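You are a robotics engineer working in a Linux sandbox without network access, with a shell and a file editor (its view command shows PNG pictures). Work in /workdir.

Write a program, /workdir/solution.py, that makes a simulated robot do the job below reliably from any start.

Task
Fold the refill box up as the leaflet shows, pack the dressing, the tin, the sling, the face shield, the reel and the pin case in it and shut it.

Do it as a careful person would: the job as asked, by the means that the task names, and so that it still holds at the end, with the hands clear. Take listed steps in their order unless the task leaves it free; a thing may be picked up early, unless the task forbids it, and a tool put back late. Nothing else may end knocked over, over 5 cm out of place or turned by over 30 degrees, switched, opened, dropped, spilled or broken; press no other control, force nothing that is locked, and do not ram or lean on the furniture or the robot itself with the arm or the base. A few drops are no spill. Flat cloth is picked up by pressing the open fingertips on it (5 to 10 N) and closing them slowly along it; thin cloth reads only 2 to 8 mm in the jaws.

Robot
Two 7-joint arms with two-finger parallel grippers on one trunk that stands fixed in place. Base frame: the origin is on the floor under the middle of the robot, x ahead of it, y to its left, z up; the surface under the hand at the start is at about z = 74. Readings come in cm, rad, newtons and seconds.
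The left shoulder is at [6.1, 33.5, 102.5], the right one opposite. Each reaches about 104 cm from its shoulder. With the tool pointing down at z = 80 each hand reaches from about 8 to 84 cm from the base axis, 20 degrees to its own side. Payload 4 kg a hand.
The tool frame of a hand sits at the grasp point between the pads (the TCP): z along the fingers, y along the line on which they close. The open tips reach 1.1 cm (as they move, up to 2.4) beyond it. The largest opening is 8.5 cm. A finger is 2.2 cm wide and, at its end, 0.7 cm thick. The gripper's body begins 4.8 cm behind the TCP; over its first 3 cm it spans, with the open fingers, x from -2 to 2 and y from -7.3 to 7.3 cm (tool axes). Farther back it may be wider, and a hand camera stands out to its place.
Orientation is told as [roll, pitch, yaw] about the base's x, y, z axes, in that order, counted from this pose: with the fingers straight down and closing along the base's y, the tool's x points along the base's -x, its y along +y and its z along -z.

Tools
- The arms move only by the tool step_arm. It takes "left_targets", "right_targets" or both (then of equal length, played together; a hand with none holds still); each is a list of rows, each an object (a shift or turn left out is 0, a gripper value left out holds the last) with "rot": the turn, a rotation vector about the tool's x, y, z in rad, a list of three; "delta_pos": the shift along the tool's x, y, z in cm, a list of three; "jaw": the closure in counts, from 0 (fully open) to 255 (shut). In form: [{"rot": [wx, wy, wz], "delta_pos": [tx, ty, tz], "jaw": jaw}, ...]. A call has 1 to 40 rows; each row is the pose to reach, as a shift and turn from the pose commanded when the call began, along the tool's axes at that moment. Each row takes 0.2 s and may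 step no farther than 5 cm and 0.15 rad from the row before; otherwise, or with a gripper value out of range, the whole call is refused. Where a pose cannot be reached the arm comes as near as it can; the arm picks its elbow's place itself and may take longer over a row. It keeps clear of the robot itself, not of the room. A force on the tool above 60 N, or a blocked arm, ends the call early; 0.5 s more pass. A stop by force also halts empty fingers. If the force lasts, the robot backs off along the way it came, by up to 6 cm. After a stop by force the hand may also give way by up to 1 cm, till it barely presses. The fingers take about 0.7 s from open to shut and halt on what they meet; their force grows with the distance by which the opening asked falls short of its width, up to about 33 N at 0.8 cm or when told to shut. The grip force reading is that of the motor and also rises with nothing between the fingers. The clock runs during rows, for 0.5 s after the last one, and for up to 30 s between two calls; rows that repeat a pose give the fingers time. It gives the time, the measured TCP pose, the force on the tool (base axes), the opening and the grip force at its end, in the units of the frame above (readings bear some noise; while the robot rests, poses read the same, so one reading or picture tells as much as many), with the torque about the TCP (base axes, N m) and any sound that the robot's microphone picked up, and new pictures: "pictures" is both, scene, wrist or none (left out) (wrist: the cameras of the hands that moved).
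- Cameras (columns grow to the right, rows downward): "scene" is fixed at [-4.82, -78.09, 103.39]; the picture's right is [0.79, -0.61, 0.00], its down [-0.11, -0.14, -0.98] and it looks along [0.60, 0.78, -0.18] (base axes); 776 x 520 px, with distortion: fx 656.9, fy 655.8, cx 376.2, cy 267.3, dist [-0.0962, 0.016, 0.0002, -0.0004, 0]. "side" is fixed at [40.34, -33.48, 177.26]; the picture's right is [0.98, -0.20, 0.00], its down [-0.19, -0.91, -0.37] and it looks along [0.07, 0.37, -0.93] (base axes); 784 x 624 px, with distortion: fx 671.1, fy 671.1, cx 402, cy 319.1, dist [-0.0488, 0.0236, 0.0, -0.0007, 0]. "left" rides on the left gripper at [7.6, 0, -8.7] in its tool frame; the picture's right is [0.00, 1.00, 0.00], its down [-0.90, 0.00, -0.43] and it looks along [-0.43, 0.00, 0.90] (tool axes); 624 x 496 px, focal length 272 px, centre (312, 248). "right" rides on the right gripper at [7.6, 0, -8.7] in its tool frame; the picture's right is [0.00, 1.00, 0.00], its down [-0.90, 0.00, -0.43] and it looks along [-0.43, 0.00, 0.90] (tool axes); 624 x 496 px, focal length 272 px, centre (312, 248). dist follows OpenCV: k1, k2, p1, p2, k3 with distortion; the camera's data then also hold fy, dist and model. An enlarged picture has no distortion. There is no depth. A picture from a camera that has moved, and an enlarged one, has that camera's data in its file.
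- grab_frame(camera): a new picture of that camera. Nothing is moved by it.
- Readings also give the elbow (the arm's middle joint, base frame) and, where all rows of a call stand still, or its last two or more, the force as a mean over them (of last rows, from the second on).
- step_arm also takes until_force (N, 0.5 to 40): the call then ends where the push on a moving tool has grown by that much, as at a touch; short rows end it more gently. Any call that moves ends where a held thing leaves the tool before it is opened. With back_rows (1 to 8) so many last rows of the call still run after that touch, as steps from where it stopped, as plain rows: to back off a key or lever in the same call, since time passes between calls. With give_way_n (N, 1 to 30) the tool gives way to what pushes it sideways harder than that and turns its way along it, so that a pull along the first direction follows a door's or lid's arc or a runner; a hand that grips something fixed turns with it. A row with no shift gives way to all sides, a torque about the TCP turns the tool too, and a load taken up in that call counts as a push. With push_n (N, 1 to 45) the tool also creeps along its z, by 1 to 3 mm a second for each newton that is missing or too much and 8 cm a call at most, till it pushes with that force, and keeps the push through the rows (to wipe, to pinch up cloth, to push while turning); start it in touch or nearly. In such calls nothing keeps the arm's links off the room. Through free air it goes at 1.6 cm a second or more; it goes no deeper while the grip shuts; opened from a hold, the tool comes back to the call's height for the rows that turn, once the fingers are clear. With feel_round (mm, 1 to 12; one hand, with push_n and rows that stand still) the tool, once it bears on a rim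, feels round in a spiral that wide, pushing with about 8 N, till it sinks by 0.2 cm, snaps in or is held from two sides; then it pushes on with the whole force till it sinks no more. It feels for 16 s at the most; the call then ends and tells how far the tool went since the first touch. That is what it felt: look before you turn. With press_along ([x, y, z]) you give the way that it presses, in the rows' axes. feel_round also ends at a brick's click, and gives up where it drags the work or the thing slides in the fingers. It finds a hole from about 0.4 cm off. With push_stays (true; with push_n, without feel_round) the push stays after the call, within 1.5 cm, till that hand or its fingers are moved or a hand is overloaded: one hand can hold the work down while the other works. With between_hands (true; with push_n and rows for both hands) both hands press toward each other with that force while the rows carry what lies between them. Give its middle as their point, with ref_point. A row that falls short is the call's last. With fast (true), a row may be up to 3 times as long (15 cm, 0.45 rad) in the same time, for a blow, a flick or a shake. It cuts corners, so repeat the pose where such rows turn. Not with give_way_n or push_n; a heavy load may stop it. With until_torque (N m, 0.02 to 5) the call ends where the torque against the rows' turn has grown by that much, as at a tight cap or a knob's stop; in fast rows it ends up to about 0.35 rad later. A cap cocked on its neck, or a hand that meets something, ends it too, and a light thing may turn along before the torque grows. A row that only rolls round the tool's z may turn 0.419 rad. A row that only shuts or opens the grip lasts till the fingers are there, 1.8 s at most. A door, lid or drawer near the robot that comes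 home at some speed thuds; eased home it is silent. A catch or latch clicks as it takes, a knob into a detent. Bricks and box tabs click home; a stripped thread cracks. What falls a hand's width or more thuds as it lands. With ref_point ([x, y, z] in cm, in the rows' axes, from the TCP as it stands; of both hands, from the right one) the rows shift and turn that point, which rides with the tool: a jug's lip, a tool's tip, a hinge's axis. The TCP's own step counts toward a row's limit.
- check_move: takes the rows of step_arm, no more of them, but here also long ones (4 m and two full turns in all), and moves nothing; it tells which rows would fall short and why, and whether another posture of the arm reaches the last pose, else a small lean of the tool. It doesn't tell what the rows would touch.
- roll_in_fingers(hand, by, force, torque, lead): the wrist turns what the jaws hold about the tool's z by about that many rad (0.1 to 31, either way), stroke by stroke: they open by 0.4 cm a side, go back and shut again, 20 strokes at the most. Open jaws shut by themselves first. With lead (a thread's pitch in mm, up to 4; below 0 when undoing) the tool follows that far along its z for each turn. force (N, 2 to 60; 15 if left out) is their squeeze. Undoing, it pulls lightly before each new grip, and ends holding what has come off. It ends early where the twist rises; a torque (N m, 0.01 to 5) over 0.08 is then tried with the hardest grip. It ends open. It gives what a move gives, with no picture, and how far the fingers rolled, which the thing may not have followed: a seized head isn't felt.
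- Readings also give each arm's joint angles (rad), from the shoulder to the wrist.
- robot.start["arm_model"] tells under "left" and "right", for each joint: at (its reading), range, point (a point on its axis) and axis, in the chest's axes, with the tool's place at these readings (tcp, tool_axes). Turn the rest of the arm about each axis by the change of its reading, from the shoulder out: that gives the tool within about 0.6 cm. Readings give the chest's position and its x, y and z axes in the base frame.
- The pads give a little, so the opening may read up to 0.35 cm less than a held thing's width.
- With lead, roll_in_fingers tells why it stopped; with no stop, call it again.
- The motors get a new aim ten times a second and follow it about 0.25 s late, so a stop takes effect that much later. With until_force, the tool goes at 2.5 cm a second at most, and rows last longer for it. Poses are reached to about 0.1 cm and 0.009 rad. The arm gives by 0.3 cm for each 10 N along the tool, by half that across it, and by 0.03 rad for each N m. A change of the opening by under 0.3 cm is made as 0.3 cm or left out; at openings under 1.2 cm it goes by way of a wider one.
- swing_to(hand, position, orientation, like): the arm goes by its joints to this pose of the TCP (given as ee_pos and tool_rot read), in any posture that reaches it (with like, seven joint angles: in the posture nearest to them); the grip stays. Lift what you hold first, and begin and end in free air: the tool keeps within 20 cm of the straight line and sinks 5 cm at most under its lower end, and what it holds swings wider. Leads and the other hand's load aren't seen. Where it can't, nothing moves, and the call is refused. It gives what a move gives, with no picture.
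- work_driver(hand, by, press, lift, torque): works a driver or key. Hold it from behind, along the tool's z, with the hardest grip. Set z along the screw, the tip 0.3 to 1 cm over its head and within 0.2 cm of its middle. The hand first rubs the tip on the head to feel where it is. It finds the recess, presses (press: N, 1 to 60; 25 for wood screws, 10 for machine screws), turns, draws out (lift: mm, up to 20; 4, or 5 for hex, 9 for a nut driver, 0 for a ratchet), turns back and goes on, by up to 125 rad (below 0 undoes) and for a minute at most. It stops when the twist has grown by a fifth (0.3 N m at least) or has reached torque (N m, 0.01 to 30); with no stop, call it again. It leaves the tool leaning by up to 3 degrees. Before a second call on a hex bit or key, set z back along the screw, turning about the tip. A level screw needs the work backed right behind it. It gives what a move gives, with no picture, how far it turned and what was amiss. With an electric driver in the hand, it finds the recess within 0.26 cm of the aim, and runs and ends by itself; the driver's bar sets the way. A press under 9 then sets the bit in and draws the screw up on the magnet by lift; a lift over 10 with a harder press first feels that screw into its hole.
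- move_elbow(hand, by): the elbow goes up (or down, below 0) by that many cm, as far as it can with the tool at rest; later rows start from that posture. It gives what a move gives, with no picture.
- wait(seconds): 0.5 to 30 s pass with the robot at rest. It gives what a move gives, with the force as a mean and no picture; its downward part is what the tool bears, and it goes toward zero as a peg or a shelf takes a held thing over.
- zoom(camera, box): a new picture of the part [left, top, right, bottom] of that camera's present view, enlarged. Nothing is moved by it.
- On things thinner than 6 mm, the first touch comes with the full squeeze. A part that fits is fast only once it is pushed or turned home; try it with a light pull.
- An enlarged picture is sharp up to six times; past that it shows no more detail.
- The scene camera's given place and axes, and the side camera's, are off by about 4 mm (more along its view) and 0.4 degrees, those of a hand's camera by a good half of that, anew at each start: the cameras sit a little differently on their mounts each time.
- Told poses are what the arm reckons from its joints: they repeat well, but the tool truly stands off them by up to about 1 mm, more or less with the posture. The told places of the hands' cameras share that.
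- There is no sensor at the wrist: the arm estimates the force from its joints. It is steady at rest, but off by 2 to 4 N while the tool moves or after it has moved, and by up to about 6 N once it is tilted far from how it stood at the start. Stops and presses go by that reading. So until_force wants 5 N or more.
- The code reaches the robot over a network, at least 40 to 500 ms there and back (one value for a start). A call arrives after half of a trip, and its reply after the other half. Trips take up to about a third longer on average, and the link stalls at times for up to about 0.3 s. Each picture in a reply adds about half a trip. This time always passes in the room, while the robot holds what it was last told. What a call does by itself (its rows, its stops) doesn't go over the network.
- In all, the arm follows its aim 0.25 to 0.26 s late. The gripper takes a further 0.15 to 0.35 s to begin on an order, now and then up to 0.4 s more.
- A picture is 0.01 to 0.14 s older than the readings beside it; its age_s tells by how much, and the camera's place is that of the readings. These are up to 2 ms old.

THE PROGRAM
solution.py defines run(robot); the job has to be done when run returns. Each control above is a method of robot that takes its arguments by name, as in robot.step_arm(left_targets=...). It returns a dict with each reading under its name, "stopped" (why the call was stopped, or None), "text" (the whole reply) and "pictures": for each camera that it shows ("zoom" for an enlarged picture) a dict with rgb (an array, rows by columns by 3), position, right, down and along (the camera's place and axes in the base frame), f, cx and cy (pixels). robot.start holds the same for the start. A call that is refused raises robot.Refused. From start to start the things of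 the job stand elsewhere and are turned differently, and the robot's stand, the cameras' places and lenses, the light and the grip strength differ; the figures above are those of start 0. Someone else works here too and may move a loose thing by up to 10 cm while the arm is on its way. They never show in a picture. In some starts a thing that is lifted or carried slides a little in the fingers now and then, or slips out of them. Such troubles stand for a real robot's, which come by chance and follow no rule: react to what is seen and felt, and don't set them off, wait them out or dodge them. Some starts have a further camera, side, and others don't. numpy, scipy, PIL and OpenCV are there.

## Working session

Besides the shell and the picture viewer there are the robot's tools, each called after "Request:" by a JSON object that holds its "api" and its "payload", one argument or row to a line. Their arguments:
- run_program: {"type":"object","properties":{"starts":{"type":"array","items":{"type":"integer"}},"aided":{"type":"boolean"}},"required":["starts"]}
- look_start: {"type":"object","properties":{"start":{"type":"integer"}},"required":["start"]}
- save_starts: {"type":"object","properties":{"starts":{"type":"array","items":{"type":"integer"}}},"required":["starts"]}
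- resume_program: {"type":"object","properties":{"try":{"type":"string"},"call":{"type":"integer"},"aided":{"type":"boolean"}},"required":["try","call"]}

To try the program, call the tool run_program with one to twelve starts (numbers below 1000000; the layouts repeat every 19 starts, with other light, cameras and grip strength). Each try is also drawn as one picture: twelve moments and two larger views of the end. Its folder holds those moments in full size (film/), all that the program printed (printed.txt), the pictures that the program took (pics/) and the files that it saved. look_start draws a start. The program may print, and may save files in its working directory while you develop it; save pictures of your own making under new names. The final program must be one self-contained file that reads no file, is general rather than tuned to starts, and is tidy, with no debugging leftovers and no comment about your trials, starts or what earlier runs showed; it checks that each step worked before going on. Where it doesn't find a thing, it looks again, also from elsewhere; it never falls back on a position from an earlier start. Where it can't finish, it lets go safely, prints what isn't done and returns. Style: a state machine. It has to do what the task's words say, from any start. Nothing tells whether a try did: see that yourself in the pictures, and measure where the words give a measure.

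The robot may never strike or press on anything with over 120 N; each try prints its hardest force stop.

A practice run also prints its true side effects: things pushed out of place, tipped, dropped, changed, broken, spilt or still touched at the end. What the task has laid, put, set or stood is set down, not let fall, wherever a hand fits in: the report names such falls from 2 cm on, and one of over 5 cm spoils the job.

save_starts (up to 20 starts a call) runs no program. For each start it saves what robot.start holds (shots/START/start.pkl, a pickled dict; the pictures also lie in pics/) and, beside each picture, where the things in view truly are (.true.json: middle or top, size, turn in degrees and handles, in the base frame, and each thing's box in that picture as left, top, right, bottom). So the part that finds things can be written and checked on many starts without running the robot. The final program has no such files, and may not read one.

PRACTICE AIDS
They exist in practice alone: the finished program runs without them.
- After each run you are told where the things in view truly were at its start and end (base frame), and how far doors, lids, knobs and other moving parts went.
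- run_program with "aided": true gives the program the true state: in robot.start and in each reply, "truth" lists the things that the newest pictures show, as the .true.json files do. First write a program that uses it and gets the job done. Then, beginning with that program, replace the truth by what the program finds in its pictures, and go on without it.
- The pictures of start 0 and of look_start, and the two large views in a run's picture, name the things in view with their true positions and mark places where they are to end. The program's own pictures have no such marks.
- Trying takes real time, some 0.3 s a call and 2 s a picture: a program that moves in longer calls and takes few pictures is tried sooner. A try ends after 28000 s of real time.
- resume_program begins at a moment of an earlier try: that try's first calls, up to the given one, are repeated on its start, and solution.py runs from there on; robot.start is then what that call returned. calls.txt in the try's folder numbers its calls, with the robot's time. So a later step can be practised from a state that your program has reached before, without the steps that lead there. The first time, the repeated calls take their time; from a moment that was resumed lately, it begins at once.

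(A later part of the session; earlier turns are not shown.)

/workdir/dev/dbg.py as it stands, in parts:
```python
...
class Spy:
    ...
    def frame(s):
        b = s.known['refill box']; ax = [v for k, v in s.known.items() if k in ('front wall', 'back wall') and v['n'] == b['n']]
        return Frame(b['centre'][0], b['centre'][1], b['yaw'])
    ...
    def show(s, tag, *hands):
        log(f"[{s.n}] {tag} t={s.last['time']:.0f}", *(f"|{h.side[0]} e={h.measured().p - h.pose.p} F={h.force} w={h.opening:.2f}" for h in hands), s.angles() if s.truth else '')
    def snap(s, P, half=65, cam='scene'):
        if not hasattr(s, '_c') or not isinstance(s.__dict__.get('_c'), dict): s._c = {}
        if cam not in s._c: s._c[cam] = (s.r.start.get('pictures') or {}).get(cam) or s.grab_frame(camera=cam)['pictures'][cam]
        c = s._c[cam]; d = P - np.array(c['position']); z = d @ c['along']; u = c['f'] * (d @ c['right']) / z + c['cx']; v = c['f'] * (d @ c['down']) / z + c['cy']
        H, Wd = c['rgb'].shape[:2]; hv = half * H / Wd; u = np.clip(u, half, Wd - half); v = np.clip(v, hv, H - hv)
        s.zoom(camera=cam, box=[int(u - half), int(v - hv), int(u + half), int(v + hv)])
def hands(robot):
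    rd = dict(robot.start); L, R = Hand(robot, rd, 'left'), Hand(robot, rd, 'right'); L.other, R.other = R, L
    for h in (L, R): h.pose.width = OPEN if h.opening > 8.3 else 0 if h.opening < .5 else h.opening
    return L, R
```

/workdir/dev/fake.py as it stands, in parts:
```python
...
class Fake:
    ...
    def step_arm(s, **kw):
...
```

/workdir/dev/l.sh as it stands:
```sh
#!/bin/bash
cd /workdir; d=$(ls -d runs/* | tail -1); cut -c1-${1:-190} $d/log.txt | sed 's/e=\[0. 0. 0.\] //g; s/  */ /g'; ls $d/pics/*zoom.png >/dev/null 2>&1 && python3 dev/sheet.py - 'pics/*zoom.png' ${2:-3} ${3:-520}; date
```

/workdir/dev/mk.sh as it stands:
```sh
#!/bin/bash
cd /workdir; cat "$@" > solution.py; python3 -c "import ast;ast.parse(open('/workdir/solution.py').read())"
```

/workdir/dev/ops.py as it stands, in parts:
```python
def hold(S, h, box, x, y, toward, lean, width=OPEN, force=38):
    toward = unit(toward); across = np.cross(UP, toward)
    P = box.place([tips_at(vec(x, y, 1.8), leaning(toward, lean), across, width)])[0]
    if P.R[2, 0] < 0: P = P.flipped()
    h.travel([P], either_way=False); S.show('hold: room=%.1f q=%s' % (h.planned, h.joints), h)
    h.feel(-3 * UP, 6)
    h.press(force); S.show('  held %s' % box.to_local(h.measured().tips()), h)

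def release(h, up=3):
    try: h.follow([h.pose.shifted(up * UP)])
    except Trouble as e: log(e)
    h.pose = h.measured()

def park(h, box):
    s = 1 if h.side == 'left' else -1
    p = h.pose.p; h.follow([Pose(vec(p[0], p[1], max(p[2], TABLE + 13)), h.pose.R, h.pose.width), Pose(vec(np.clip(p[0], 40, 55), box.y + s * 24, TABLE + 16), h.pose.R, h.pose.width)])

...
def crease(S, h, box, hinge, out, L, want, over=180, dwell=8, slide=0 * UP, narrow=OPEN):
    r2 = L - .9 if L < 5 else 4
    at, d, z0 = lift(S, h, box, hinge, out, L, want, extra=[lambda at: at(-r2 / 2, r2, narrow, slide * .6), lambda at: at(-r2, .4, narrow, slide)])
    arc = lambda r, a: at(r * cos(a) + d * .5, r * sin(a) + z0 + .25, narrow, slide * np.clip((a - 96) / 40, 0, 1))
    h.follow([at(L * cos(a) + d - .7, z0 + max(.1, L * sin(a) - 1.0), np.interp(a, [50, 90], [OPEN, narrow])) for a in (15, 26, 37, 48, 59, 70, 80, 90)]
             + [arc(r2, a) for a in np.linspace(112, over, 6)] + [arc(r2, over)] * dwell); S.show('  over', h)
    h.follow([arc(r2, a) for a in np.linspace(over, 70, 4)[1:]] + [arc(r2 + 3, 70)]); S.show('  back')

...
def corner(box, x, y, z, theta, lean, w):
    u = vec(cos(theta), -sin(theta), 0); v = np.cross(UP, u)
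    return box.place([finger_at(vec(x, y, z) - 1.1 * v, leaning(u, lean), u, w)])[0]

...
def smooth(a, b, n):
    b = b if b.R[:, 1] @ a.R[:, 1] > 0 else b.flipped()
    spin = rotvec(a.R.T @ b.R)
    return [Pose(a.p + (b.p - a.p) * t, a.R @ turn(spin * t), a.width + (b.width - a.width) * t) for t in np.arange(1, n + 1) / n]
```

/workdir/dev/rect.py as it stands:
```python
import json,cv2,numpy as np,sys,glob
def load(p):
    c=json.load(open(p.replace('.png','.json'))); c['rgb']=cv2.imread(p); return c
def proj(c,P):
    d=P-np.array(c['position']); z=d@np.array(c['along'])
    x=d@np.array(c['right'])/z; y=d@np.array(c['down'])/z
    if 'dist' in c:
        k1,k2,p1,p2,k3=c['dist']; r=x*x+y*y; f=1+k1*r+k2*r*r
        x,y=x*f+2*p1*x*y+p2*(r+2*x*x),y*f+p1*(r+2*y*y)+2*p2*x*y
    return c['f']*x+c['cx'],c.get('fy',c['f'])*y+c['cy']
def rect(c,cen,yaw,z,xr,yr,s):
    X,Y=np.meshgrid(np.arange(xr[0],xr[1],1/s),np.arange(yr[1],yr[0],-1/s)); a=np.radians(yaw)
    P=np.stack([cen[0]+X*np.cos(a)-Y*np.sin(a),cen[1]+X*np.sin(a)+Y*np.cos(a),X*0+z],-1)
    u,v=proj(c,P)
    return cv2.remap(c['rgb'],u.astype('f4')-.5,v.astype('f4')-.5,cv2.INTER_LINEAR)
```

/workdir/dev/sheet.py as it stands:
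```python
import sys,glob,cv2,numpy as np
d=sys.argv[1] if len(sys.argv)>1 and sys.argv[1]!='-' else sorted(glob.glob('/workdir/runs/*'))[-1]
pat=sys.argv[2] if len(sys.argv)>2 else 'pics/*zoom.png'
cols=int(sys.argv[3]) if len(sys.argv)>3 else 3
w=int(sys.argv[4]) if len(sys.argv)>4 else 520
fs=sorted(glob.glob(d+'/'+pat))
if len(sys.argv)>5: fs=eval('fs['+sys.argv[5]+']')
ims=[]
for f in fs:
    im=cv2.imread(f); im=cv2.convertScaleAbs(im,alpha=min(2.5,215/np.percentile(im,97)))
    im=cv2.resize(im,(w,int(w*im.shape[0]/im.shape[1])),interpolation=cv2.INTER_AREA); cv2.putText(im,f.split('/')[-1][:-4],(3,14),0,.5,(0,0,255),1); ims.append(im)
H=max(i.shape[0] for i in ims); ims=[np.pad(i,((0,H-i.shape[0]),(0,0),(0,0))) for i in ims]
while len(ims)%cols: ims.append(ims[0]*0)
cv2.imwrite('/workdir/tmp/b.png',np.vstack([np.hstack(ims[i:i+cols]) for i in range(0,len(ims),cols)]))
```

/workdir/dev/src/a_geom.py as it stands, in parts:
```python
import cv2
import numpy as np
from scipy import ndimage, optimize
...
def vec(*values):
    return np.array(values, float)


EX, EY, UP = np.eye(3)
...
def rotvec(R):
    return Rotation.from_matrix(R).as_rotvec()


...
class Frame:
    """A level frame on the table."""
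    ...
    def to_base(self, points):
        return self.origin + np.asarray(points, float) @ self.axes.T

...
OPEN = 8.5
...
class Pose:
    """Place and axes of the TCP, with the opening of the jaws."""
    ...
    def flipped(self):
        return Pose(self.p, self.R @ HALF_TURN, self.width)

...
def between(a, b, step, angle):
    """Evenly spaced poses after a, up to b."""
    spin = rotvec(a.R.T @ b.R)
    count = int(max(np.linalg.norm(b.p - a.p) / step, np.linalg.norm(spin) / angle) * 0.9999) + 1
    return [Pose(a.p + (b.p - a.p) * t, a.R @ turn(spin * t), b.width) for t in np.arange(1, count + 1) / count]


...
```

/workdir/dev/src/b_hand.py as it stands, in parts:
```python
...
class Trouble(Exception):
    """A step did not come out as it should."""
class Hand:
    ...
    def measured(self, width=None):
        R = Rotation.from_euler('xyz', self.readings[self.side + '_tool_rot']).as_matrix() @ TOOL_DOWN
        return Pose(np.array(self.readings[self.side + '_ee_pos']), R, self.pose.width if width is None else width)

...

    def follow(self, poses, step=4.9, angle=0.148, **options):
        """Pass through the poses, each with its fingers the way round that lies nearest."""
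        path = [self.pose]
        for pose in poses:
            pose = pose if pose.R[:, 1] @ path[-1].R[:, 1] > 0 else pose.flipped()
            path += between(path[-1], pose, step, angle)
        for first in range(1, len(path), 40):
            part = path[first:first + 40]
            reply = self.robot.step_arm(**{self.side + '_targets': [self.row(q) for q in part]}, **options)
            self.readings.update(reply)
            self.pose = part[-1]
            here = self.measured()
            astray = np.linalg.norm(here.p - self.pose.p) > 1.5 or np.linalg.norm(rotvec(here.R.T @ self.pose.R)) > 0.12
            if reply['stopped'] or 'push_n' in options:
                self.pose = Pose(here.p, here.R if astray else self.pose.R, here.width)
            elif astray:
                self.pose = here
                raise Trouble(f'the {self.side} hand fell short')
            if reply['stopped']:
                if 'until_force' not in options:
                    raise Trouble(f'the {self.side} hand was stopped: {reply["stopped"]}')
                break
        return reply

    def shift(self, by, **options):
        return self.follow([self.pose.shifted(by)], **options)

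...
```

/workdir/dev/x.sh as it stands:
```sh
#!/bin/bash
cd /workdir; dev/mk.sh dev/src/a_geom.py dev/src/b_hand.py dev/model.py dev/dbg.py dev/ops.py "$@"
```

View /workdir/tmp/b.png

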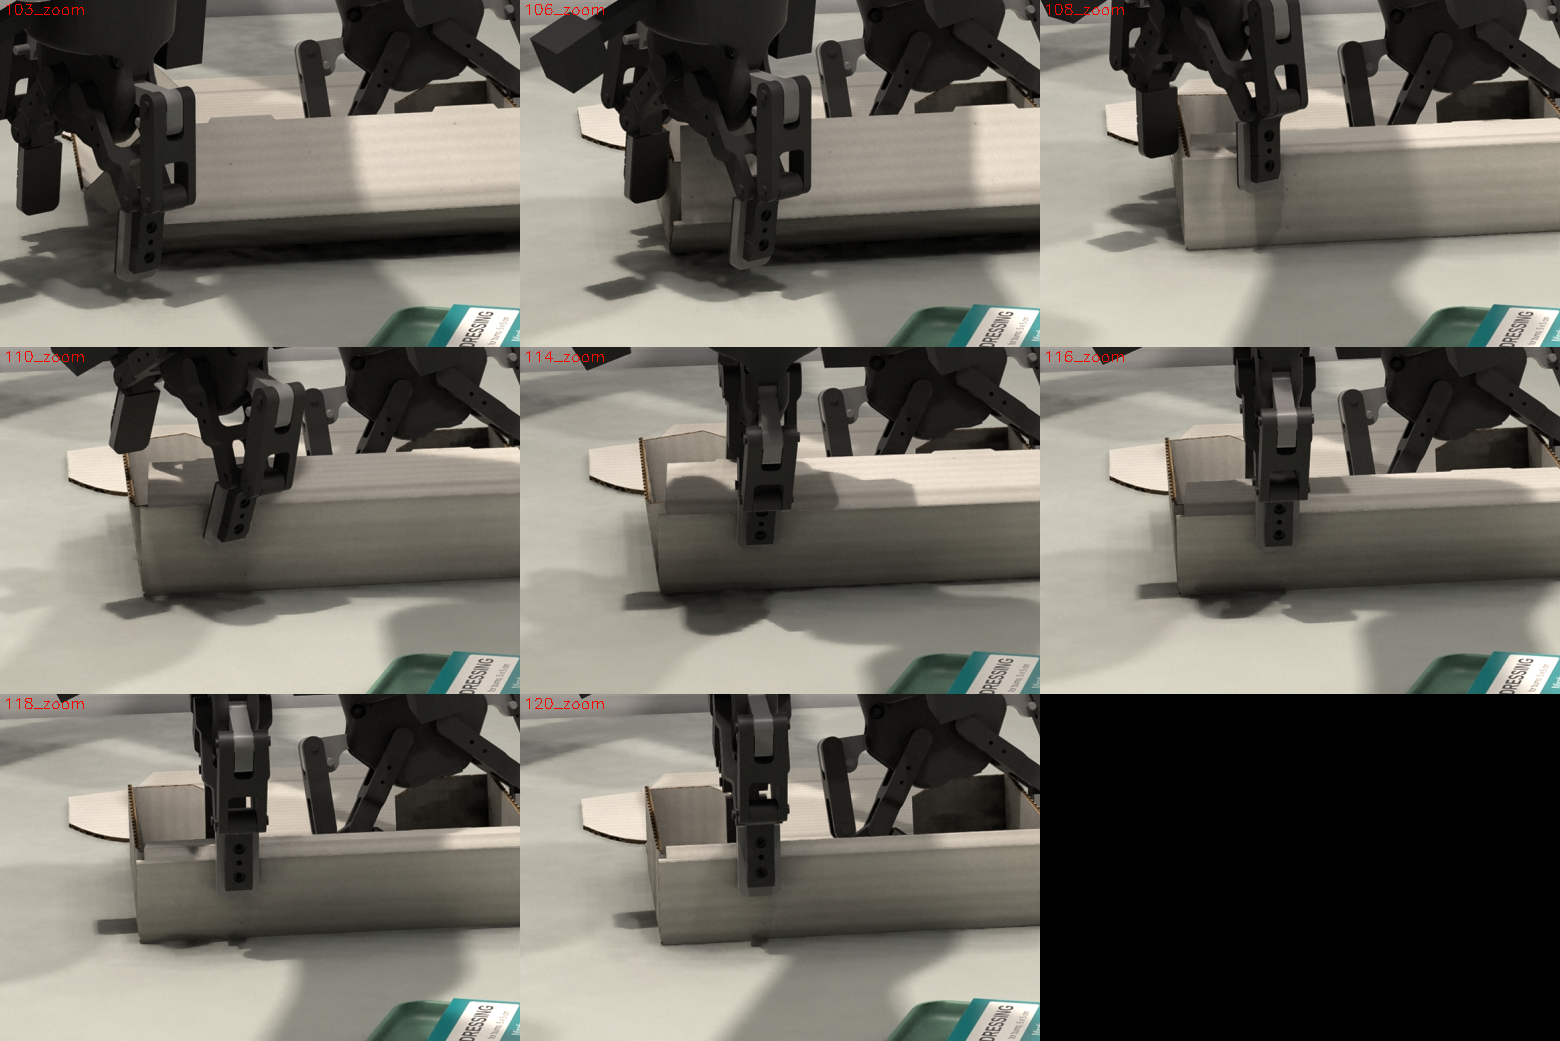

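```bash
cd /workdir && cat > dev/e12.py <<'EOF'
def run(robot):
    S = Spy(robot); L, R = hands(S); box = S.frame(); h = R
    C = lambda *a: corner(box, *a)
    sn = lambda: S.snap(box.to_base(vec(-5, -6, 3)), 70)
    h.follow([C(-6.2, -7.5, 3.7, 60, 25, OPEN), C(-5, -7.5, 3.7, 90, 38, OPEN)], angle=.1); S.show(' c', h)
    d = [C(-5, -7.5, z, 90, l, w) for z, l, w in ((3.7, 40, 4.8), (3.2, 25, 4.2), (2.5, 15, 3.6), (2.0, 6, 2.4), (2.0, 0, 1.5), (2.0, 0, 1.1), (2, 0, .8))]
    for i, q in enumerate(d):
        h.follow(smooth(h.pose, q, 5) + [q]); S.show(' d%d' % i, h)
        if i > 1: sn()
    h.follow([C(-5, -8.2, 2.2, 90, 0, 3)] * 3); S.show(' open', h)
    h.shift(8 * UP); S.show(' up', h); sn()
EOF
dev/x.sh dev/e12.py
```

```text
(no output)
```

Request:
{"api": "resume_program", "payload": {
  "try": "020_start10",
  "call": 82,
  "aided": true
}}

```text
start 10: the program ran to its end; ended at 201 s after 17 calls; force stops 0; side effects: rf right side is still touched; rf is still touched; picture: runs/021_start10/film.png
truly, at the start (base frame, cm): refill box middle [51.7, 18.5, 74.1], turned -1.0 degrees; dressing middle [55.0, -10.3, 75.3], turned 68.0 degrees; refill box inside top [51.7, 18.7, 74.3], turned -1.0 degrees; tin middle [51.2, -18.8, 75.3], turned 61.0 degrees; sling middle [62.9, -13.7, 75.4], turned 71.0 degrees; face shield middle [70.8, -17.2, 75.3], turned 63.0 degrees; reel middle [59.1, -22.3, 75.2], turned 64.0 degrees; pin case middle [66.9, -25.8, 75.2], turned 67.0 degrees; refill box left front ear middle [38.5, 8.4, 74.1], turned to -0.0 degrees (shut 90.0, open 0.0); refill tray middle [61.0, -18.0, 74.6], turned 66.0 degrees; refill box front wall middle [51.6, 8.4, 74.1], turned to -0.0 degrees (shut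 90.0, open 0.0); refill box left side middle [38.6, 18.7, 74.1], turned to 0.0 degrees (shut 90.0, open 0.0); refill box wall top middle [51.6, 5.6, 74.1], turned to -0.0 degrees (shut 90.0, open 0.0); refill box inner wall middle [51.5, 2.9, 74.1], turned to -0.0 degrees (shut 90.0, open 0.0); refill box left back ear middle [38.8, 28.7, 74.1], turned to 0.0 degrees (shut 90.0, open 0.0); refill box back wall middle [51.9, 28.6, 74.1], turned to -0.0 degrees (shut 90.0, open 0.0)
truly, at the end (base frame, cm): refill box middle [51.7, 19.5, 74.1], turned -1.0 degrees; dressing middle [55.0, -10.3, 75.3], turned 68.0 degrees; refill box inside top [51.7, 19.6, 74.3], turned -1.0 degrees; tin middle [51.2, -18.8, 75.3], turned 61.0 degrees; sling middle [62.9, -13.7, 75.4], turned 71.0 degrees; face shield middle [70.8, -17.2, 75.3], turned 63.0 degrees; reel middle [59.1, -22.3, 75.2], turned 64.0 degrees; pin case middle [66.9, -25.8, 75.2], turned 67.0 degrees; refill box right side middle [62.3, 19.2, 76.6], turned to 92.0 degrees (shut 90.0, open 0.0); refill box right back ear middle [59.7, 26.7, 76.5], turned to 88.2 degrees (shut 90.0, open 0.0); refill box inner wall middle [51.5, 10.8, 79.7], turned to 30.6 degrees (shut 90.0, open 0.0); refill box left front ear middle [42.0, 12.6, 77.8], turned to 93.8 degrees (shut 90.0, open 0.0); refill box right front ear middle [59.2, 11.9, 76.5], turned to 88.5 degrees (shut 90.0, open 0.0); refill box wall top middle [51.5, 8.7, 78.1], turned to 68.7 degrees (shut 90.0, open 0.0); refill box back wall middle [52.0, 29.6, 74.2], turned to 0.0 degrees (shut 90.0, open 0.0); refill box front wall middle [51.5, 10.2, 76.0], turned to 47.6 degrees (shut 90.0, open 0.0)
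truly, parts that move: refill box left front ear turns from 90 (shut) to 0 (open) degrees: -0 at the start, -0 to 172 on the way, 93.8 at the end; refill box front wall turns from 90 (shut) to 0 (open) degrees: -0 at the start, -0 to 89.7 on the way, 47.6 at the end; refill box left side turns from 90 (shut) to 0 (open) degrees: 0 at the start, 0 to 92 on the way, 90 at the end; refill box wall top turns from 90 (shut) to 0 (open) degrees: -0 at the start, -0 to 142.2 on the way, 68.7 at the end; refill box inner wall turns from 90 (shut) to 0 (open) degrees: -0 at the start, -0 to 62 on the way, 30.6 at the end; refill box left back ear turns from 90 (shut) to 0 (open) degrees: 0 at the start, 0 to 172 on the way, 88.6 at the end; refill box back wall turns from 90 (shut) to 0 (open) degrees: -0 at the start, -0 to -0 on the way, 0 at the end; refill box left lid wing turns from 90 (shut) to 0 (open) degrees: 0 at the start, 0 to 0 on the way, 0 at the end
```

```bash
cd /workdir && dev/l.sh 200 3 520 | sed 's/[LR][BF]E=8[89]?* //g'
```

```text
[1] c t=180 |r e=[ 0.1 0.03 -0.11] F=[-1.1 -3.6 -0.1] w=8.52 FW=89 IW=21 LFE=95 LS=85 RFE=90 RS=92 WT=68 box=[51.9, 19.4, 74.1],-1,0
[2] d0 t=182 |r e=[ 0.2 0.1 -0.02] F=[ 0.2 -2.7 1.1] w=4.84 FW=87 IW=21 LFE=93 LS=84 RFE=90 RS=92 WT=65 box=[51.8, 19.5, 74.1],-2,0
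[3] d1 t=184 |r e=[0.23 0.27 0.22] F=[-0.9 -3.1 5.2] w=4.32 FW=90 IW=27 LFE=96 LS=85 RFE=90 RS=92 WT=67 box=[51.8, 19.5, 74.1],-2,0
[4] d2 t=186 |r e=[0.23 0.22 0.43] F=[-0.9 -1.7 6. ] w=3.76 FW=89 IW=36 LFE=92 LS=88 RFE=90 RS=92 WT=82 box=[51.8, 19.5, 74.1],-2,0
[7] d3 t=189 |r e=[0.25 0.25 0.53] F=[-1.5 -2.8 10.8] w=2.64 FW=88 IW=46 LFE=90 LS=90 RFE=90 RS=92 WT=98 box=[51.8, 19.5, 74.1],-2,0
[9] d4 t=192 |r e=[0.25 0.32 0.4 ] F=[ 0.1 -0.4 6.9] w=2.00 FW=89 IW=61 LFE=90 LS=90 RFE=90 RS=92 WT=98 box=[51.8, 19.5, 74.1],-2,0
[11] d5 t=194 |r e=[0.24 0.51 0.4 ] F=[-0.8 1.8 8.2] w=2.00 FW=89 IW=62 LFE=90 LS=90 RFE=90 RS=92 WT=97 box=[51.8, 19.5, 74.1],-2,0
[13] d6 t=197 |r e=[0.23 0.63 0.4 ] F=[-0.3 3.4 6.9] w=1.96 FW=89 IW=62 LFE=90 LS=90 RFE=90 RS=92 WT=97 box=[51.8, 19.5, 74.1],-2,0
[15] open t=199 |r e=[0.25 0.39 0.19] F=[-0.3 2.1 3.8] w=3.00 FW=89 IW=51 LFE=90 LS=90 RFE=90 RS=92 WT=97 box=[51.8, 19.5, 74.1],-1,0
[16] up t=200 |r e=[ 0.13 0.18 -0.04] F=[0.2 0.4 0.8] w=2.96 FW=48 IW=31 LFE=94 LS=90? RS=92 WT=69 box=[51.7, 19.5, 74.1],-1,0
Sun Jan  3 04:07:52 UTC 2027
```

View /workdir/tmp/b.png

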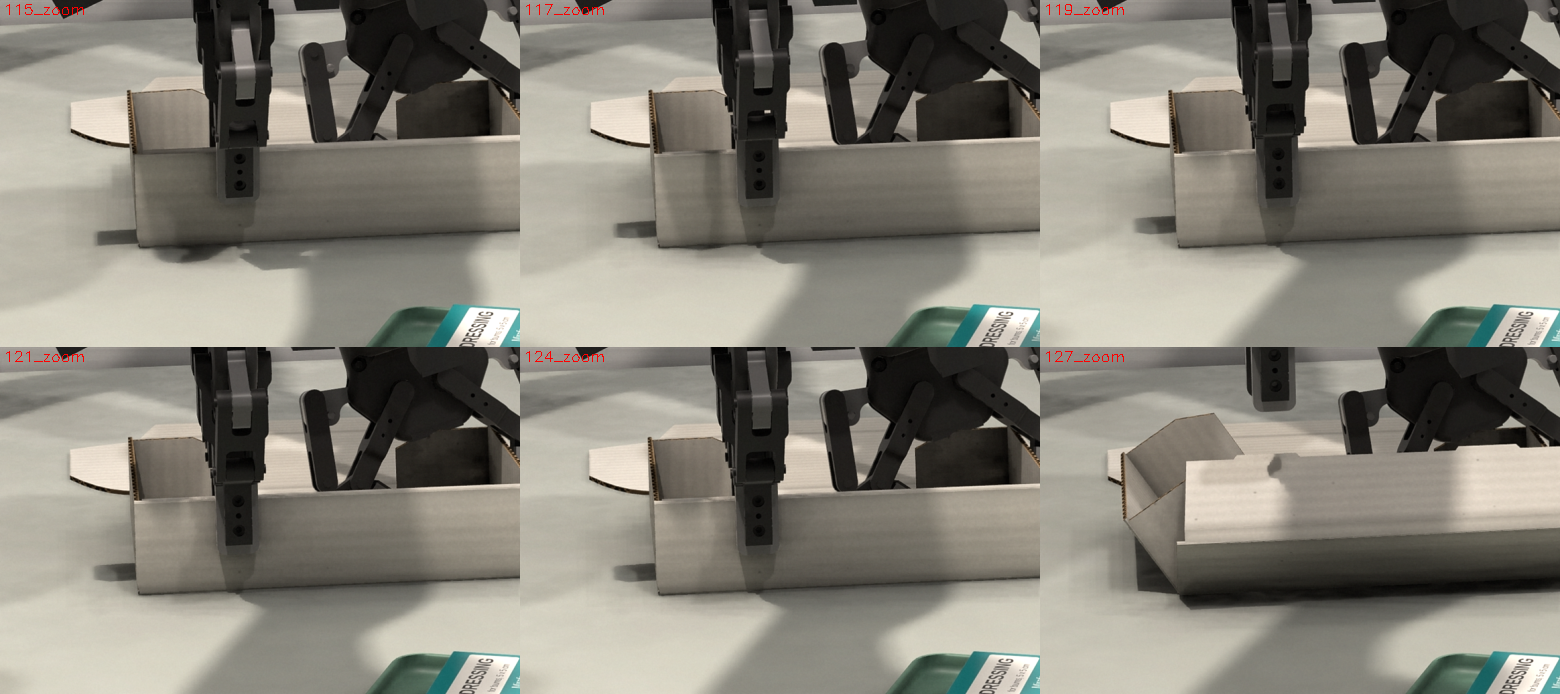

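```bash
cd /workdir && tail -20 runs/021_start10/calls.txt | head -8; cat > dev/e13.py <<'EOF'
def run(robot):
    S = Spy(robot); L, R = hands(S); box = Frame(51.9, 19.4, -1); h = R
    C = lambda *a: corner(box, *a)
    sn = lambda: S.snap(box.to_base(vec(-5, -6, 3)), 70)
    d = [C(-5, -7.7, z, 90, l, w) for z, l, w in ((1.4, 4, 3.0), (0.7, 0, 2.6), (.7, 0, 2.2), (.7, 0, 1.8), (.8, 0, 1.4), (1.0, 0, 1.0), (1.3, 0, .7), (1.7, 0, .7))]
    for i, q in enumerate(d):
        h.follow(smooth(h.pose, q, 3) + [q]); S.show(' d%d g=%.0f' % (i, S.last['right_grasp_force']), h)
    sn()
    h.follow([C(-5, -8.6, 1.7, 90, 0, 3)] * 3); S.show(' open', h)
    h.shift(8 * UP); S.show(' up', h); sn()
EOF
dev/x.sh dev/e13.py
```

```text
80 174.2 s step_arm
81 174.6 s zoom
82 177.2 s step_arm
83 180.2 s step_arm
84 182.3 s step_arm
85 184.3 s step_arm
86 186.3 s step_arm
87 186.7 s grab_frame
```

Request:
{"api": "resume_program", "payload": {
  "try": "021_start10",
  "call": 86,
  "aided": true
}}

```text
start 10: the program crashed; ended at 189 s after 1 calls; force stops 0; side effects: rf is still touched; rf front is still touched; rf inner is still touched; rf right side is still touched; picture: runs/022_start10/film.png
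truly, at the start (base frame, cm): refill box middle [51.7, 18.5, 74.1], turned -1.0 degrees; dressing middle [55.0, -10.3, 75.3], turned 68.0 degrees; refill box inside top [51.7, 18.7, 74.3], turned -1.0 degrees; tin middle [51.2, -18.8, 75.3], turned 61.0 degrees; sling middle [62.9, -13.7, 75.4], turned 71.0 degrees; face shield middle [70.8, -17.2, 75.3], turned 63.0 degrees; reel middle [59.1, -22.3, 75.2], turned 64.0 degrees; pin case middle [66.9, -25.8, 75.2], turned 67.0 degrees; refill box left front ear middle [38.5, 8.4, 74.1], turned to -0.0 degrees (shut 90.0, open 0.0); refill tray middle [61.0, -18.0, 74.6], turned 66.0 degrees; refill box front wall middle [51.6, 8.4, 74.1], turned to -0.0 degrees (shut 90.0, open 0.0); refill box left side middle [38.6, 18.7, 74.1], turned to 0.0 degrees (shut 90.0, open 0.0); refill box wall top middle [51.6, 5.6, 74.1], turned to -0.0 degrees (shut 90.0, open 0.0); refill box inner wall middle [51.5, 2.9, 74.1], turned to -0.0 degrees (shut 90.0, open 0.0); refill box left back ear middle [38.8, 28.7, 74.1], turned to 0.0 degrees (shut 90.0, open 0.0); refill box back wall middle [51.9, 28.6, 74.1], turned to -0.0 degrees (shut 90.0, open 0.0)
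truly, at the end (base frame, cm): refill box middle [51.8, 19.5, 74.1], turned -2.0 degrees; dressing middle [55.0, -10.3, 75.3], turned 68.0 degrees; refill box inside top [51.8, 19.7, 74.3], turned -2.0 degrees; tin middle [51.2, -18.8, 75.3], turned 61.0 degrees; sling middle [62.9, -13.7, 75.4], turned 71.0 degrees; face shield middle [70.8, -17.2, 75.3], turned 63.0 degrees; reel middle [59.1, -22.3, 75.2], turned 64.0 degrees; pin case middle [66.9, -25.8, 75.2], turned 67.0 degrees; refill box left front ear middle [43.8, 12.4, 76.6], turned to 89.5 degrees (shut 90.0, open 0.0); refill box right side middle [62.4, 19.2, 76.6], turned to 91.6 degrees (shut 90.0, open 0.0); refill box right back ear middle [59.8, 26.7, 76.5], turned to 88.2 degrees (shut 90.0, open 0.0); refill box inner wall middle [51.6, 13.8, 77.0], turned to 49.8 degrees (shut 90.0, open 0.0); refill box wall top middle [51.6, 12.1, 79.0], turned to 97.7 degrees (shut 90.0, open 0.0); refill box front wall middle [51.6, 11.8, 76.6], turned to 88.5 degrees (shut 90.0, open 0.0); refill box left side middle [41.1, 19.8, 76.6], turned to 89.9 degrees (shut 90.0, open 0.0); refill box right front ear middle [59.2, 12.0, 76.5], turned to 89.6 degrees (shut 90.0, open 0.0)
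truly, parts that move: refill box left front ear turns from 90 (shut) to 0 (open) degrees: -0 at the start, -0 to 96.5 on the way, 89.5 at the end; refill box front wall turns from 90 (shut) to 0 (open) degrees: -0 at the start, -0 to 89.7 on the way, 88.5 at the end; refill box left side turns from 90 (shut) to 0 (open) degrees: 0 at the start, 0 to 91.9 on the way, 89.9 at the end; refill box wall top turns from 90 (shut) to 0 (open) degrees: -0 at the start, -0 to 97.7 on the way, 97.7 at the end; refill box inner wall turns from 90 (shut) to 0 (open) degrees: -0 at the start, -0 to 49.9 on the way, 49.8 at the end; refill box left back ear turns from 90 (shut) to 0 (open) degrees: 0 at the start, 0 to 0 on the way, 0 at the end; refill box back wall turns from 90 (shut) to 0 (open) degrees: -0 at the start, -0 to -0 on the way, -0 at the end; refill box right side turns from 90 (shut) to 0 (open) degrees: 91.9 at the start, 91.6 to 92 on the way, 91.6 at the end
Traceback (most recent call last):
  File "solution.py", line 438, in run
    h.follow(smooth(h.pose, q, 3) + [q]); S.show(' d%d g=%.0f' % (i, S.last['right_grasp_force']), h)
    ~~~~~~~~^^^^^^^^^^^^^^^^^^^^^^^^^^^^
  File "solution.py", line 236, in follow
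    raise Trouble(f'the {self.side} hand was stopped: {reply["stopped"]}')
<run_path>.Trouble: the right hand was stopped: stopped in row 4 (right hand): the held thing left the tool; the commanded pose is now the measured one
```

```bash
cd /workdir && dev/l.sh 200 3 520 | sed 's/[LR][BF]E=8[89]?* //g'
```

```text
 (1 step_arm) stopped in row 4 (right hand): the held thing left the tool; the commanded pose is now the measured one
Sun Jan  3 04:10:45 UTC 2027
```

```bash
cd /workdir && python3 - <<'EOF'
s=open('dev/src/b_hand.py').read()
a=s.index("    def follow(self"); b=s.index("    def shift(self")
s=s[:a]+'''    def follow(self, poses, step=4.9, angle=0.148, carrying=False, **options):
        """Pass through the poses, each with its fingers the way round that lies nearest."""
        while True:
            path = [self.pose]
            for pose in poses:
                pose = pose if pose.R[:, 1] @ path[-1].R[:, 1] > 0 else pose.flipped()
                path += between(path[-1], pose, step, angle)
            part, poses = path[1:41], path[41:]
            reply = self.robot.step_arm(**{self.side + '_targets': [self.row(q) for q in part]}, **options)
            self.readings.update(reply)
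            self.pose, stopped = part[-1], reply['stopped']
            here = self.measured()
            astray = np.linalg.norm(here.p - self.pose.p) > 2 or np.linalg.norm(rotvec(here.R.T @ self.pose.R)) > 0.15
            if stopped and 'left the tool' in stopped and not carrying:
                row = re.search(r'row (\\d+)', stopped)
                self.pose, poses = here, part[int(row[1]) - 1 if row else -1:] + poses
            elif stopped or 'push_n' in options:
                self.pose = here if astray or 'until_force' not in options else Pose(here.p, self.pose.R, here.width)
                if stopped and 'until_force' not in options:
                    raise Trouble(f'the {self.side} hand was stopped: {stopped}')
                return reply
            elif astray:
                self.pose = here
                raise Trouble(f'the {self.side} hand fell short')
            if not poses:
                return reply

'''+s[b:]
open('dev/src/b_hand.py','w').write(s)
s=open('dev/src/a_geom.py').read()
s=s.replace("import cv2\n","import re\n\nimport cv2\n")
open('dev/src/a_geom.py','w').write(s)
EOF
dev/x.sh dev/e13.py
```

```text
(no output)
```

Request:
{"api": "resume_program", "payload": {
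  "try": "021_start10",
  "call": 86,
  "aided": true
}}

```text
start 10: the program ran to its end; ended at 207 s after 14 calls; force stops 0; side effects: rf right side is still touched; rf is still touched; picture: runs/023_start10/film.png
truly, at the start (base frame, cm): refill box middle [51.7, 18.5, 74.1], turned -1.0 degrees; dressing middle [55.0, -10.3, 75.3], turned 68.0 degrees; refill box inside top [51.7, 18.7, 74.3], turned -1.0 degrees; tin middle [51.2, -18.8, 75.3], turned 61.0 degrees; sling middle [62.9, -13.7, 75.4], turned 71.0 degrees; face shield middle [70.8, -17.2, 75.3], turned 63.0 degrees; reel middle [59.1, -22.3, 75.2], turned 64.0 degrees; pin case middle [66.9, -25.8, 75.2], turned 67.0 degrees; refill box left front ear middle [38.5, 8.4, 74.1], turned to -0.0 degrees (shut 90.0, open 0.0); refill tray middle [61.0, -18.0, 74.6], turned 66.0 degrees; refill box front wall middle [51.6, 8.4, 74.1], turned to -0.0 degrees (shut 90.0, open 0.0); refill box left side middle [38.6, 18.7, 74.1], turned to 0.0 degrees (shut 90.0, open 0.0); refill box wall top middle [51.6, 5.6, 74.1], turned to -0.0 degrees (shut 90.0, open 0.0); refill box inner wall middle [51.5, 2.9, 74.1], turned to -0.0 degrees (shut 90.0, open 0.0); refill box left back ear middle [38.8, 28.7, 74.1], turned to 0.0 degrees (shut 90.0, open 0.0); refill box back wall middle [51.9, 28.6, 74.1], turned to -0.0 degrees (shut 90.0, open 0.0)
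truly, at the end (base frame, cm): refill box middle [51.5, 19.1, 74.1], turned 0.0 degrees; dressing middle [55.0, -10.3, 75.3], turned 68.0 degrees; refill box inside top [51.5, 19.2, 74.3], turned 0.0 degrees; tin middle [51.2, -18.8, 75.3], turned 61.0 degrees; sling middle [62.9, -13.7, 75.4], turned 71.0 degrees; face shield middle [70.8, -17.2, 75.3], turned 63.0 degrees; reel middle [59.1, -22.3, 75.2], turned 64.0 degrees; pin case middle [66.9, -25.8, 75.2], turned 67.0 degrees; refill box right side middle [62.1, 19.0, 76.6], turned to 91.6 degrees (shut 90.0, open 0.0); refill box right back ear middle [59.4, 26.4, 76.5], turned to 88.2 degrees (shut 90.0, open 0.0); refill box wall top middle [51.5, 11.6, 79.1], turned to 80.4 degrees (shut 90.0, open 0.0); refill box left front ear middle [43.7, 11.8, 76.7], turned to 89.5 degrees (shut 90.0, open 0.0); refill box right front ear middle [59.1, 11.7, 76.5], turned to 89.6 degrees (shut 90.0, open 0.0); refill box inner wall middle [51.5, 12.6, 76.8], turned to 86.7 degrees (shut 90.0, open 0.0); refill box front wall middle [51.4, 11.3, 76.6], turned to 88.6 degrees (shut 90.0, open 0.0); refill box back wall middle [51.6, 29.2, 74.2], turned to 0.1 degrees (shut 90.0, open 0.0)
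truly, parts that move: refill box left front ear turns from 90 (shut) to 0 (open) degrees: -0 at the start, -0 to 96.5 on the way, 89.5 at the end; refill box front wall turns from 90 (shut) to 0 (open) degrees: -0 at the start, -0 to 89.7 on the way, 88.6 at the end; refill box left side turns from 90 (shut) to 0 (open) degrees: 0 at the start, 0 to 91.9 on the way, 88.4 at the end; refill box wall top turns from 90 (shut) to 0 (open) degrees: -0 at the start, -0 to 97.9 on the way, 80.4 at the end; refill box inner wall turns from 90 (shut) to 0 (open) degrees: -0 at the start, -0 to 87.2 on the way, 86.7 at the end; refill box left back ear turns from 90 (shut) to 0 (open) degrees: 0 at the start, 0 to 0 on the way, 0 at the end; refill box back wall turns from 90 (shut) to 0 (open) degrees: -0 at the start, -0 to 0.1 on the way, 0.1 at the end; refill box right side turns from 90 (shut) to 0 (open) degrees: 91.9 at the start, 91.6 to 92 on the way, 91.6 at the end
```

```bash
cd /workdir && dev/l.sh 200 3 520 | sed 's/[LR][BF]E=8[89]?* //g'
```

```text
 (1 step_arm) stopped in row 4 (right hand): the held thing left the tool; the commanded pose is now the measured one
[2] d0 g=3 t=190 |r e=[0.13 0.08 0.1 ] F=[1.7 2.4 2.9] w=3.08 FW=88 IW=50 LFE=90 LS=90 RFE=90 RS=92 WT=98 box=[51.8, 19.5, 74.1],-2,0
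[3] d1 g=3 t=191 |r e=[0.14 0.09 0.3 ] F=[-1.3 0.8 5.6] w=2.76 FW=89 IW=58 LFE=90 LS=90 RFE=90 RS=92 WT=98 box=[51.8, 19.5, 74.1],-2,0
[4] d2 g=7 t=193 |r e=[0.12 0.18 0.19] F=[0.1 3.6 3.5] w=2.60 FW=89 IW=61 LFE=90 LS=90 RFE=90 RS=92 WT=98 box=[51.8, 19.5, 74.1],-2,0
[5] d3 g=13 t=195 |r e=[0.11 0.29 0.19] F=[1.4 5.9 3. ] w=2.52 FW=89 IW=62 LFE=90 LS=90 RFE=90 RS=92 WT=97 box=[51.7, 19.4, 74.1],-1,0
[6] d4 g=23 t=197 |r e=[0.09 0.36 0.07] F=[1.8 6. 1.4] w=2.48 FW=89 IW=65 LFE=90 LS=90 RFE=90 RS=92 WT=95 box=[51.7, 19.4, 74.1],-1,0
[7] d5 g=22 t=199 |r e=[ 0.09 0.3 -0.11] F=[ 2.7 7.2 -2. ] w=2.40 FW=89 IW=67 LFE=90 LS=90 RFE=90 RS=92 WT=93 box=[51.6, 19.2, 74.1],-1,0
[8] d6 g=21 t=200 |r e=[ 0.09 0.26 -0.35] F=[ 3.3 7.5 -5. ] w=2.36 FW=89 IW=69 LFE=90 LS=89 RFE=90 RS=92 WT=92 box=[51.6, 19.1, 74.2],0,0
[9] d7 g=21 t=202 |r e=[ 0.04 0.06 -0.54] F=[ 2. 4.9 -7.5] w=2.00 FW=89 IW=85 LFE=90 LS=89 RFE=90 RS=92 WT=81 box=[51.5, 19.0, 74.3],0,1
[12] open t=204 |r e=[-0.01 0. -0.01] F=[-1.5 1. 0.8] w=3.04 FW=89 IW=87 LFE=90 LS=88 RFE=90 RS=92 WT=80 box=[51.5, 19.1, 74.1],0,0
[13] up t=206 |r e=[ 0. 0.03 -0.18] F=[ 0.4 -0.2 1. ] w=3.04 FW=89 IW=87 LFE=90 LS=88? RFE=90 RS=92 WT=80 box=[51.5, 19.1, 74.1],0,0
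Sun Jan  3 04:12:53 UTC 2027
```

```bash
cd /workdir && cat > dev/e13.py <<'EOF'
def run(robot):
    S = Spy(robot); L, R = hands(S); box = Frame(51.5, 19.05, 0); h = R
    C = lambda *a: corner(box, *a)
    sn = lambda: S.snap(box.to_base(vec(-5, -6, 3)), 70)
    h.pose.width = 0
    d = [C(-5, -7.45, z, 90, l, w) for z, l, w in ((1.8, 0, 0), (1.8, 6, 0), (1.8, 12, 0), (1.5, 6, 0), (1.2, 0, 0), (.8, 0, 0))]
    for i, q in enumerate(d):
        h.follow(smooth(h.pose, q, 3) + [q]); S.show(' d%d g=%.0f' % (i, S.last['right_grasp_force']), h)
    sn()
    h.follow([C(-5, -8.6, 1.7, 90, 0, 3)] * 3); S.show(' open', h)
    h.shift(8 * UP); S.show(' up', h); sn()
    L.pose.width = OPEN
    release(L); L.shift(vec(2, 0, 8)); S.show(' free', L); S.snap(box.to_base(vec(0, 0, 3)), 110, 'side')
EOF
dev/x.sh dev/e13.py
```

```text
(no output)
```

Request:
{"api": "resume_program", "payload": {
  "try": "023_start10",
  "call": 95,
  "aided": true
}}

```text
start 10: the program ran to its end; ended at 222 s after 15 calls; force stops 0; side effects: none; picture: runs/024_start10/film.png
truly, at the start (base frame, cm): refill box middle [51.7, 18.5, 74.1], turned -1.0 degrees; dressing middle [55.0, -10.3, 75.3], turned 68.0 degrees; refill box inside top [51.7, 18.7, 74.3], turned -1.0 degrees; tin middle [51.2, -18.8, 75.3], turned 61.0 degrees; sling middle [62.9, -13.7, 75.4], turned 71.0 degrees; face shield middle [70.8, -17.2, 75.3], turned 63.0 degrees; reel middle [59.1, -22.3, 75.2], turned 64.0 degrees; pin case middle [66.9, -25.8, 75.2], turned 67.0 degrees; refill box left front ear middle [38.5, 8.4, 74.1], turned to -0.0 degrees (shut 90.0, open 0.0); refill tray middle [61.0, -18.0, 74.6], turned 66.0 degrees; refill box front wall middle [51.6, 8.4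, 74.1], turned to -0.0 degrees (shut 90.0, open 0.0); refill box left side middle [38.6, 18.7, 74.1], turned to 0.0 degrees (shut 90.0, open 0.0); refill box wall top middle [51.6, 5.6, 74.1], turned to -0.0 degrees (shut 90.0, open 0.0); refill box inner wall middle [51.5, 2.9, 74.1], turned to -0.0 degrees (shut 90.0, open 0.0); refill box left back ear middle [38.8, 28.7, 74.1], turned to 0.0 degrees (shut 90.0, open 0.0); refill box back wall middle [51.9, 28.6, 74.1], turned to -0.0 degrees (shut 90.0, open 0.0)
truly, at the end (base frame, cm): refill box middle [50.4, 19.2, 74.2], turned -1.0 degrees; dressing middle [55.0, -10.3, 75.3], turned 68.0 degrees; refill box inside top [50.4, 19.4, 74.3], turned -1.0 degrees; tin middle [51.2, -18.8, 75.3], turned 61.0 degrees; sling middle [62.9, -13.7, 75.4], turned 71.0 degrees; face shield middle [70.8, -17.2, 75.3], turned 63.0 degrees; reel middle [59.1, -22.3, 75.2], turned 64.0 degrees; pin case middle [66.9, -25.8, 75.2], turned 67.0 degrees; refill box right side middle [61.0, 19.1, 76.6], turned to 90.0 degrees (shut 90.0, open 0.0); refill box wall top middle [50.3, 11.8, 79.1], turned to 81.7 degrees (shut 90.0, open 0.0); refill box right back ear middle [58.4, 26.5, 76.6], turned to 88.2 degrees (shut 90.0, open 0.0); refill box left front ear middle [42.5, 11.9, 76.7], turned to 89.9 degrees (shut 90.0, open 0.0); refill box inner wall middle [50.3, 12.2, 76.7], turned to 97.4 degrees (shut 90.0, open 0.0); refill box front wall middle [50.3, 11.5, 76.6], turned to 89.5 degrees (shut 90.0, open 0.0); refill box right front ear middle [58.0, 11.7, 76.6], turned to 89.6 degrees (shut 90.0, open 0.0); refill box left side middle [39.7, 19.3, 76.6], turned to 88.6 degrees (shut 90.0, open 0.0)
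truly, parts that move: refill box left front ear turns from 90 (shut) to 0 (open) degrees: -0 at the start, -0 to 96.5 on the way, 89.9 at the end; refill box front wall turns from 90 (shut) to 0 (open) degrees: -0 at the start, -0 to 90 on the way, 89.5 at the end; refill box left side turns from 90 (shut) to 0 (open) degrees: 0 at the start, 0 to 91.9 on the way, 88.6 at the end; refill box wall top turns from 90 (shut) to 0 (open) degrees: -0 at the start, -0 to 97.9 on the way, 81.7 at the end; refill box inner wall turns from 90 (shut) to 0 (open) degrees: -0 at the start, -0 to 107.6 on the way, 97.4 at the end; refill box left back ear turns from 90 (shut) to 0 (open) degrees: 0 at the start, 0 to 0 on the way, 0 at the end; refill box back wall turns from 90 (shut) to 0 (open) degrees: -0 at the start, -0 to 0.1 on the way, 0 at the end; refill box right side turns from 90 (shut) to 0 (open) degrees: 91.9 at the start, 90 to 92 on the way, 90 at the end
```

```bash
cd /workdir && dev/l.sh 200 3 520 | sed 's/[LR][BF]E=8[89]?* //g'
```

```text
[1] d0 g=17 t=204 |r e=[0.23 0.14 0.1 ] F=[ 5.6 9.2 -8.4] w=1.80 FW=89 IW=90 LFE=90 LS=88 RFE=90 RS=92 WT=78 box=[51.4, 18.7, 74.7],0,2
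[2] d1 g=25 t=206 |r e=[0.16 0.07 0.16] F=[ 5.6 7.7 -8.8] w=1.68 FW=89 IW=94 LFE=90 LS=88 RFE=90 RS=92 WT=76 box=[51.3, 18.7, 74.7],0,2
[3] d2 g=25 t=208 |r e=[ 0.16 -0.02 0.11] F=[ 6.8 8.1 -7.8] w=1.52 FW=89 IW=101 LFE=90 LS=88 RFE=90 RS=92 WT=72 box=[51.3, 18.6, 74.6],1,3
[4] d3 g=24 t=210 |r e=[ 0.05 -0.1 0.29] F=[ 2.6 2.8 -2.1] w=1.40 FW=89 IW=102 LFE=90 LS=88 RFE=90 RS=92 WT=72 box=[51.2, 18.6, 74.5],0,2
[5] d4 g=18 t=211 |r e=[-0.03 -0.15 0.39] F=[-0.2 0.3 -3.1] w=1.12 FW=90 IW=108 LFE=90 LS=88 RFE=90 RS=91 WT=70 box=[51.2, 18.7, 74.4],0,1
[6] d5 g=23 t=213 |r e=[-0.08 -0.12 0.53] F=[-2.6 -2. -1.4] w=0.92 FW=90 IW=106 LFE=90 LS=88 RFE=90 RS=90 WT=74 box=[51.2, 18.8, 74.2],0,0
 (9 step_arm) heard: click, click
[9] open t=216 |r e=[-0.03 -0.08 0.57] F=[-1. 0.8 1.3] w=3.04 FW=90 IW=97 LFE=90 LS=89 RFE=90 RS=90 WT=82 box=[51.1, 18.9, 74.1],0,0
[10] up t=217 |r e=[0. 0.06 0.61] F=[0.4 0.5 1.3] w=3.04 FW=90 IW=97 LFE=90 LS=89? RFE=90 RS=90 WT=82 box=[51.1, 18.9, 74.1],0,0
[13] free t=220 |l e=[-0.12 0.02 -0.14] F=[-0.9 -0.9 0.1] w=8.52 FW=90 IW=97 LFE=90 LS=89 RFE=90 RS=90 WT=82 box=[50.4, 19.2, 74.2],-1,0
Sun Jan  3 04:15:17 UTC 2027
```

View /workdir/tmp/b.png

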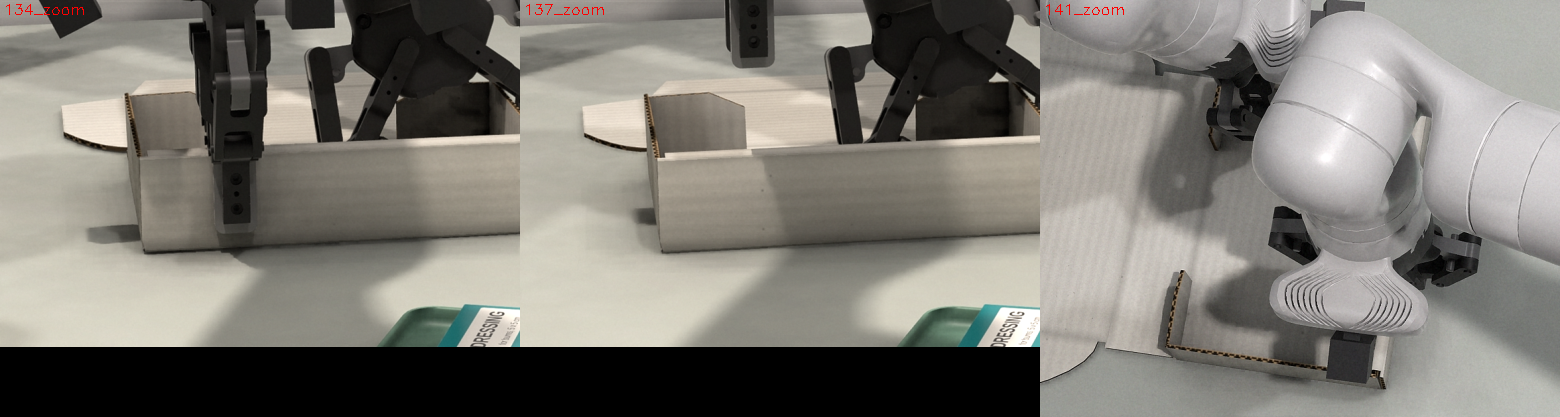

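```bash
cd /workdir && tail -3 runs/024_start10/calls.txt; python3 - <<'EOF'
import sys; sys.path.insert(0,'dev')
from rect import *
c=load('shots/10/pics/000_side.png')
im=rect(c,(51.7,18.5),-1,74.3,(-18,18),(-20,33),18)
cv2.imwrite('tmp/a.png',cv2.convertScaleAbs(im,alpha=1.2))
EOF
cat > dev/e14.py <<'EOF'
def run(robot):
    S = Spy(robot); L, R = hands(S); box = Frame(50.4, 19.2, -1)
    park(L, box)
    hold(S, R, box, 0, 15, vec(0, -1, 0), 34, width=5, force=42); box = S.frame()
    crease(S, L, S.frame(), vec(10.2, 22.5, 0), EX, 4.1, 12, narrow=5)
    crease(S, L, S.frame(), vec(-10.2, 22.5, 0), -EX, 4.1, 12, narrow=5)
    crease(S, L, S.frame(), vec(0, 26.85, 0), EY, 4.1, 13, narrow=4)
    S.snap(box.to_base(vec(0, 20, 2)), 110, 'side')
EOF
dev/x.sh dev/e14.py
```

```text
108 220.5 s step_arm
109 220.9 s grab_frame
110 221.4 s zoom
```

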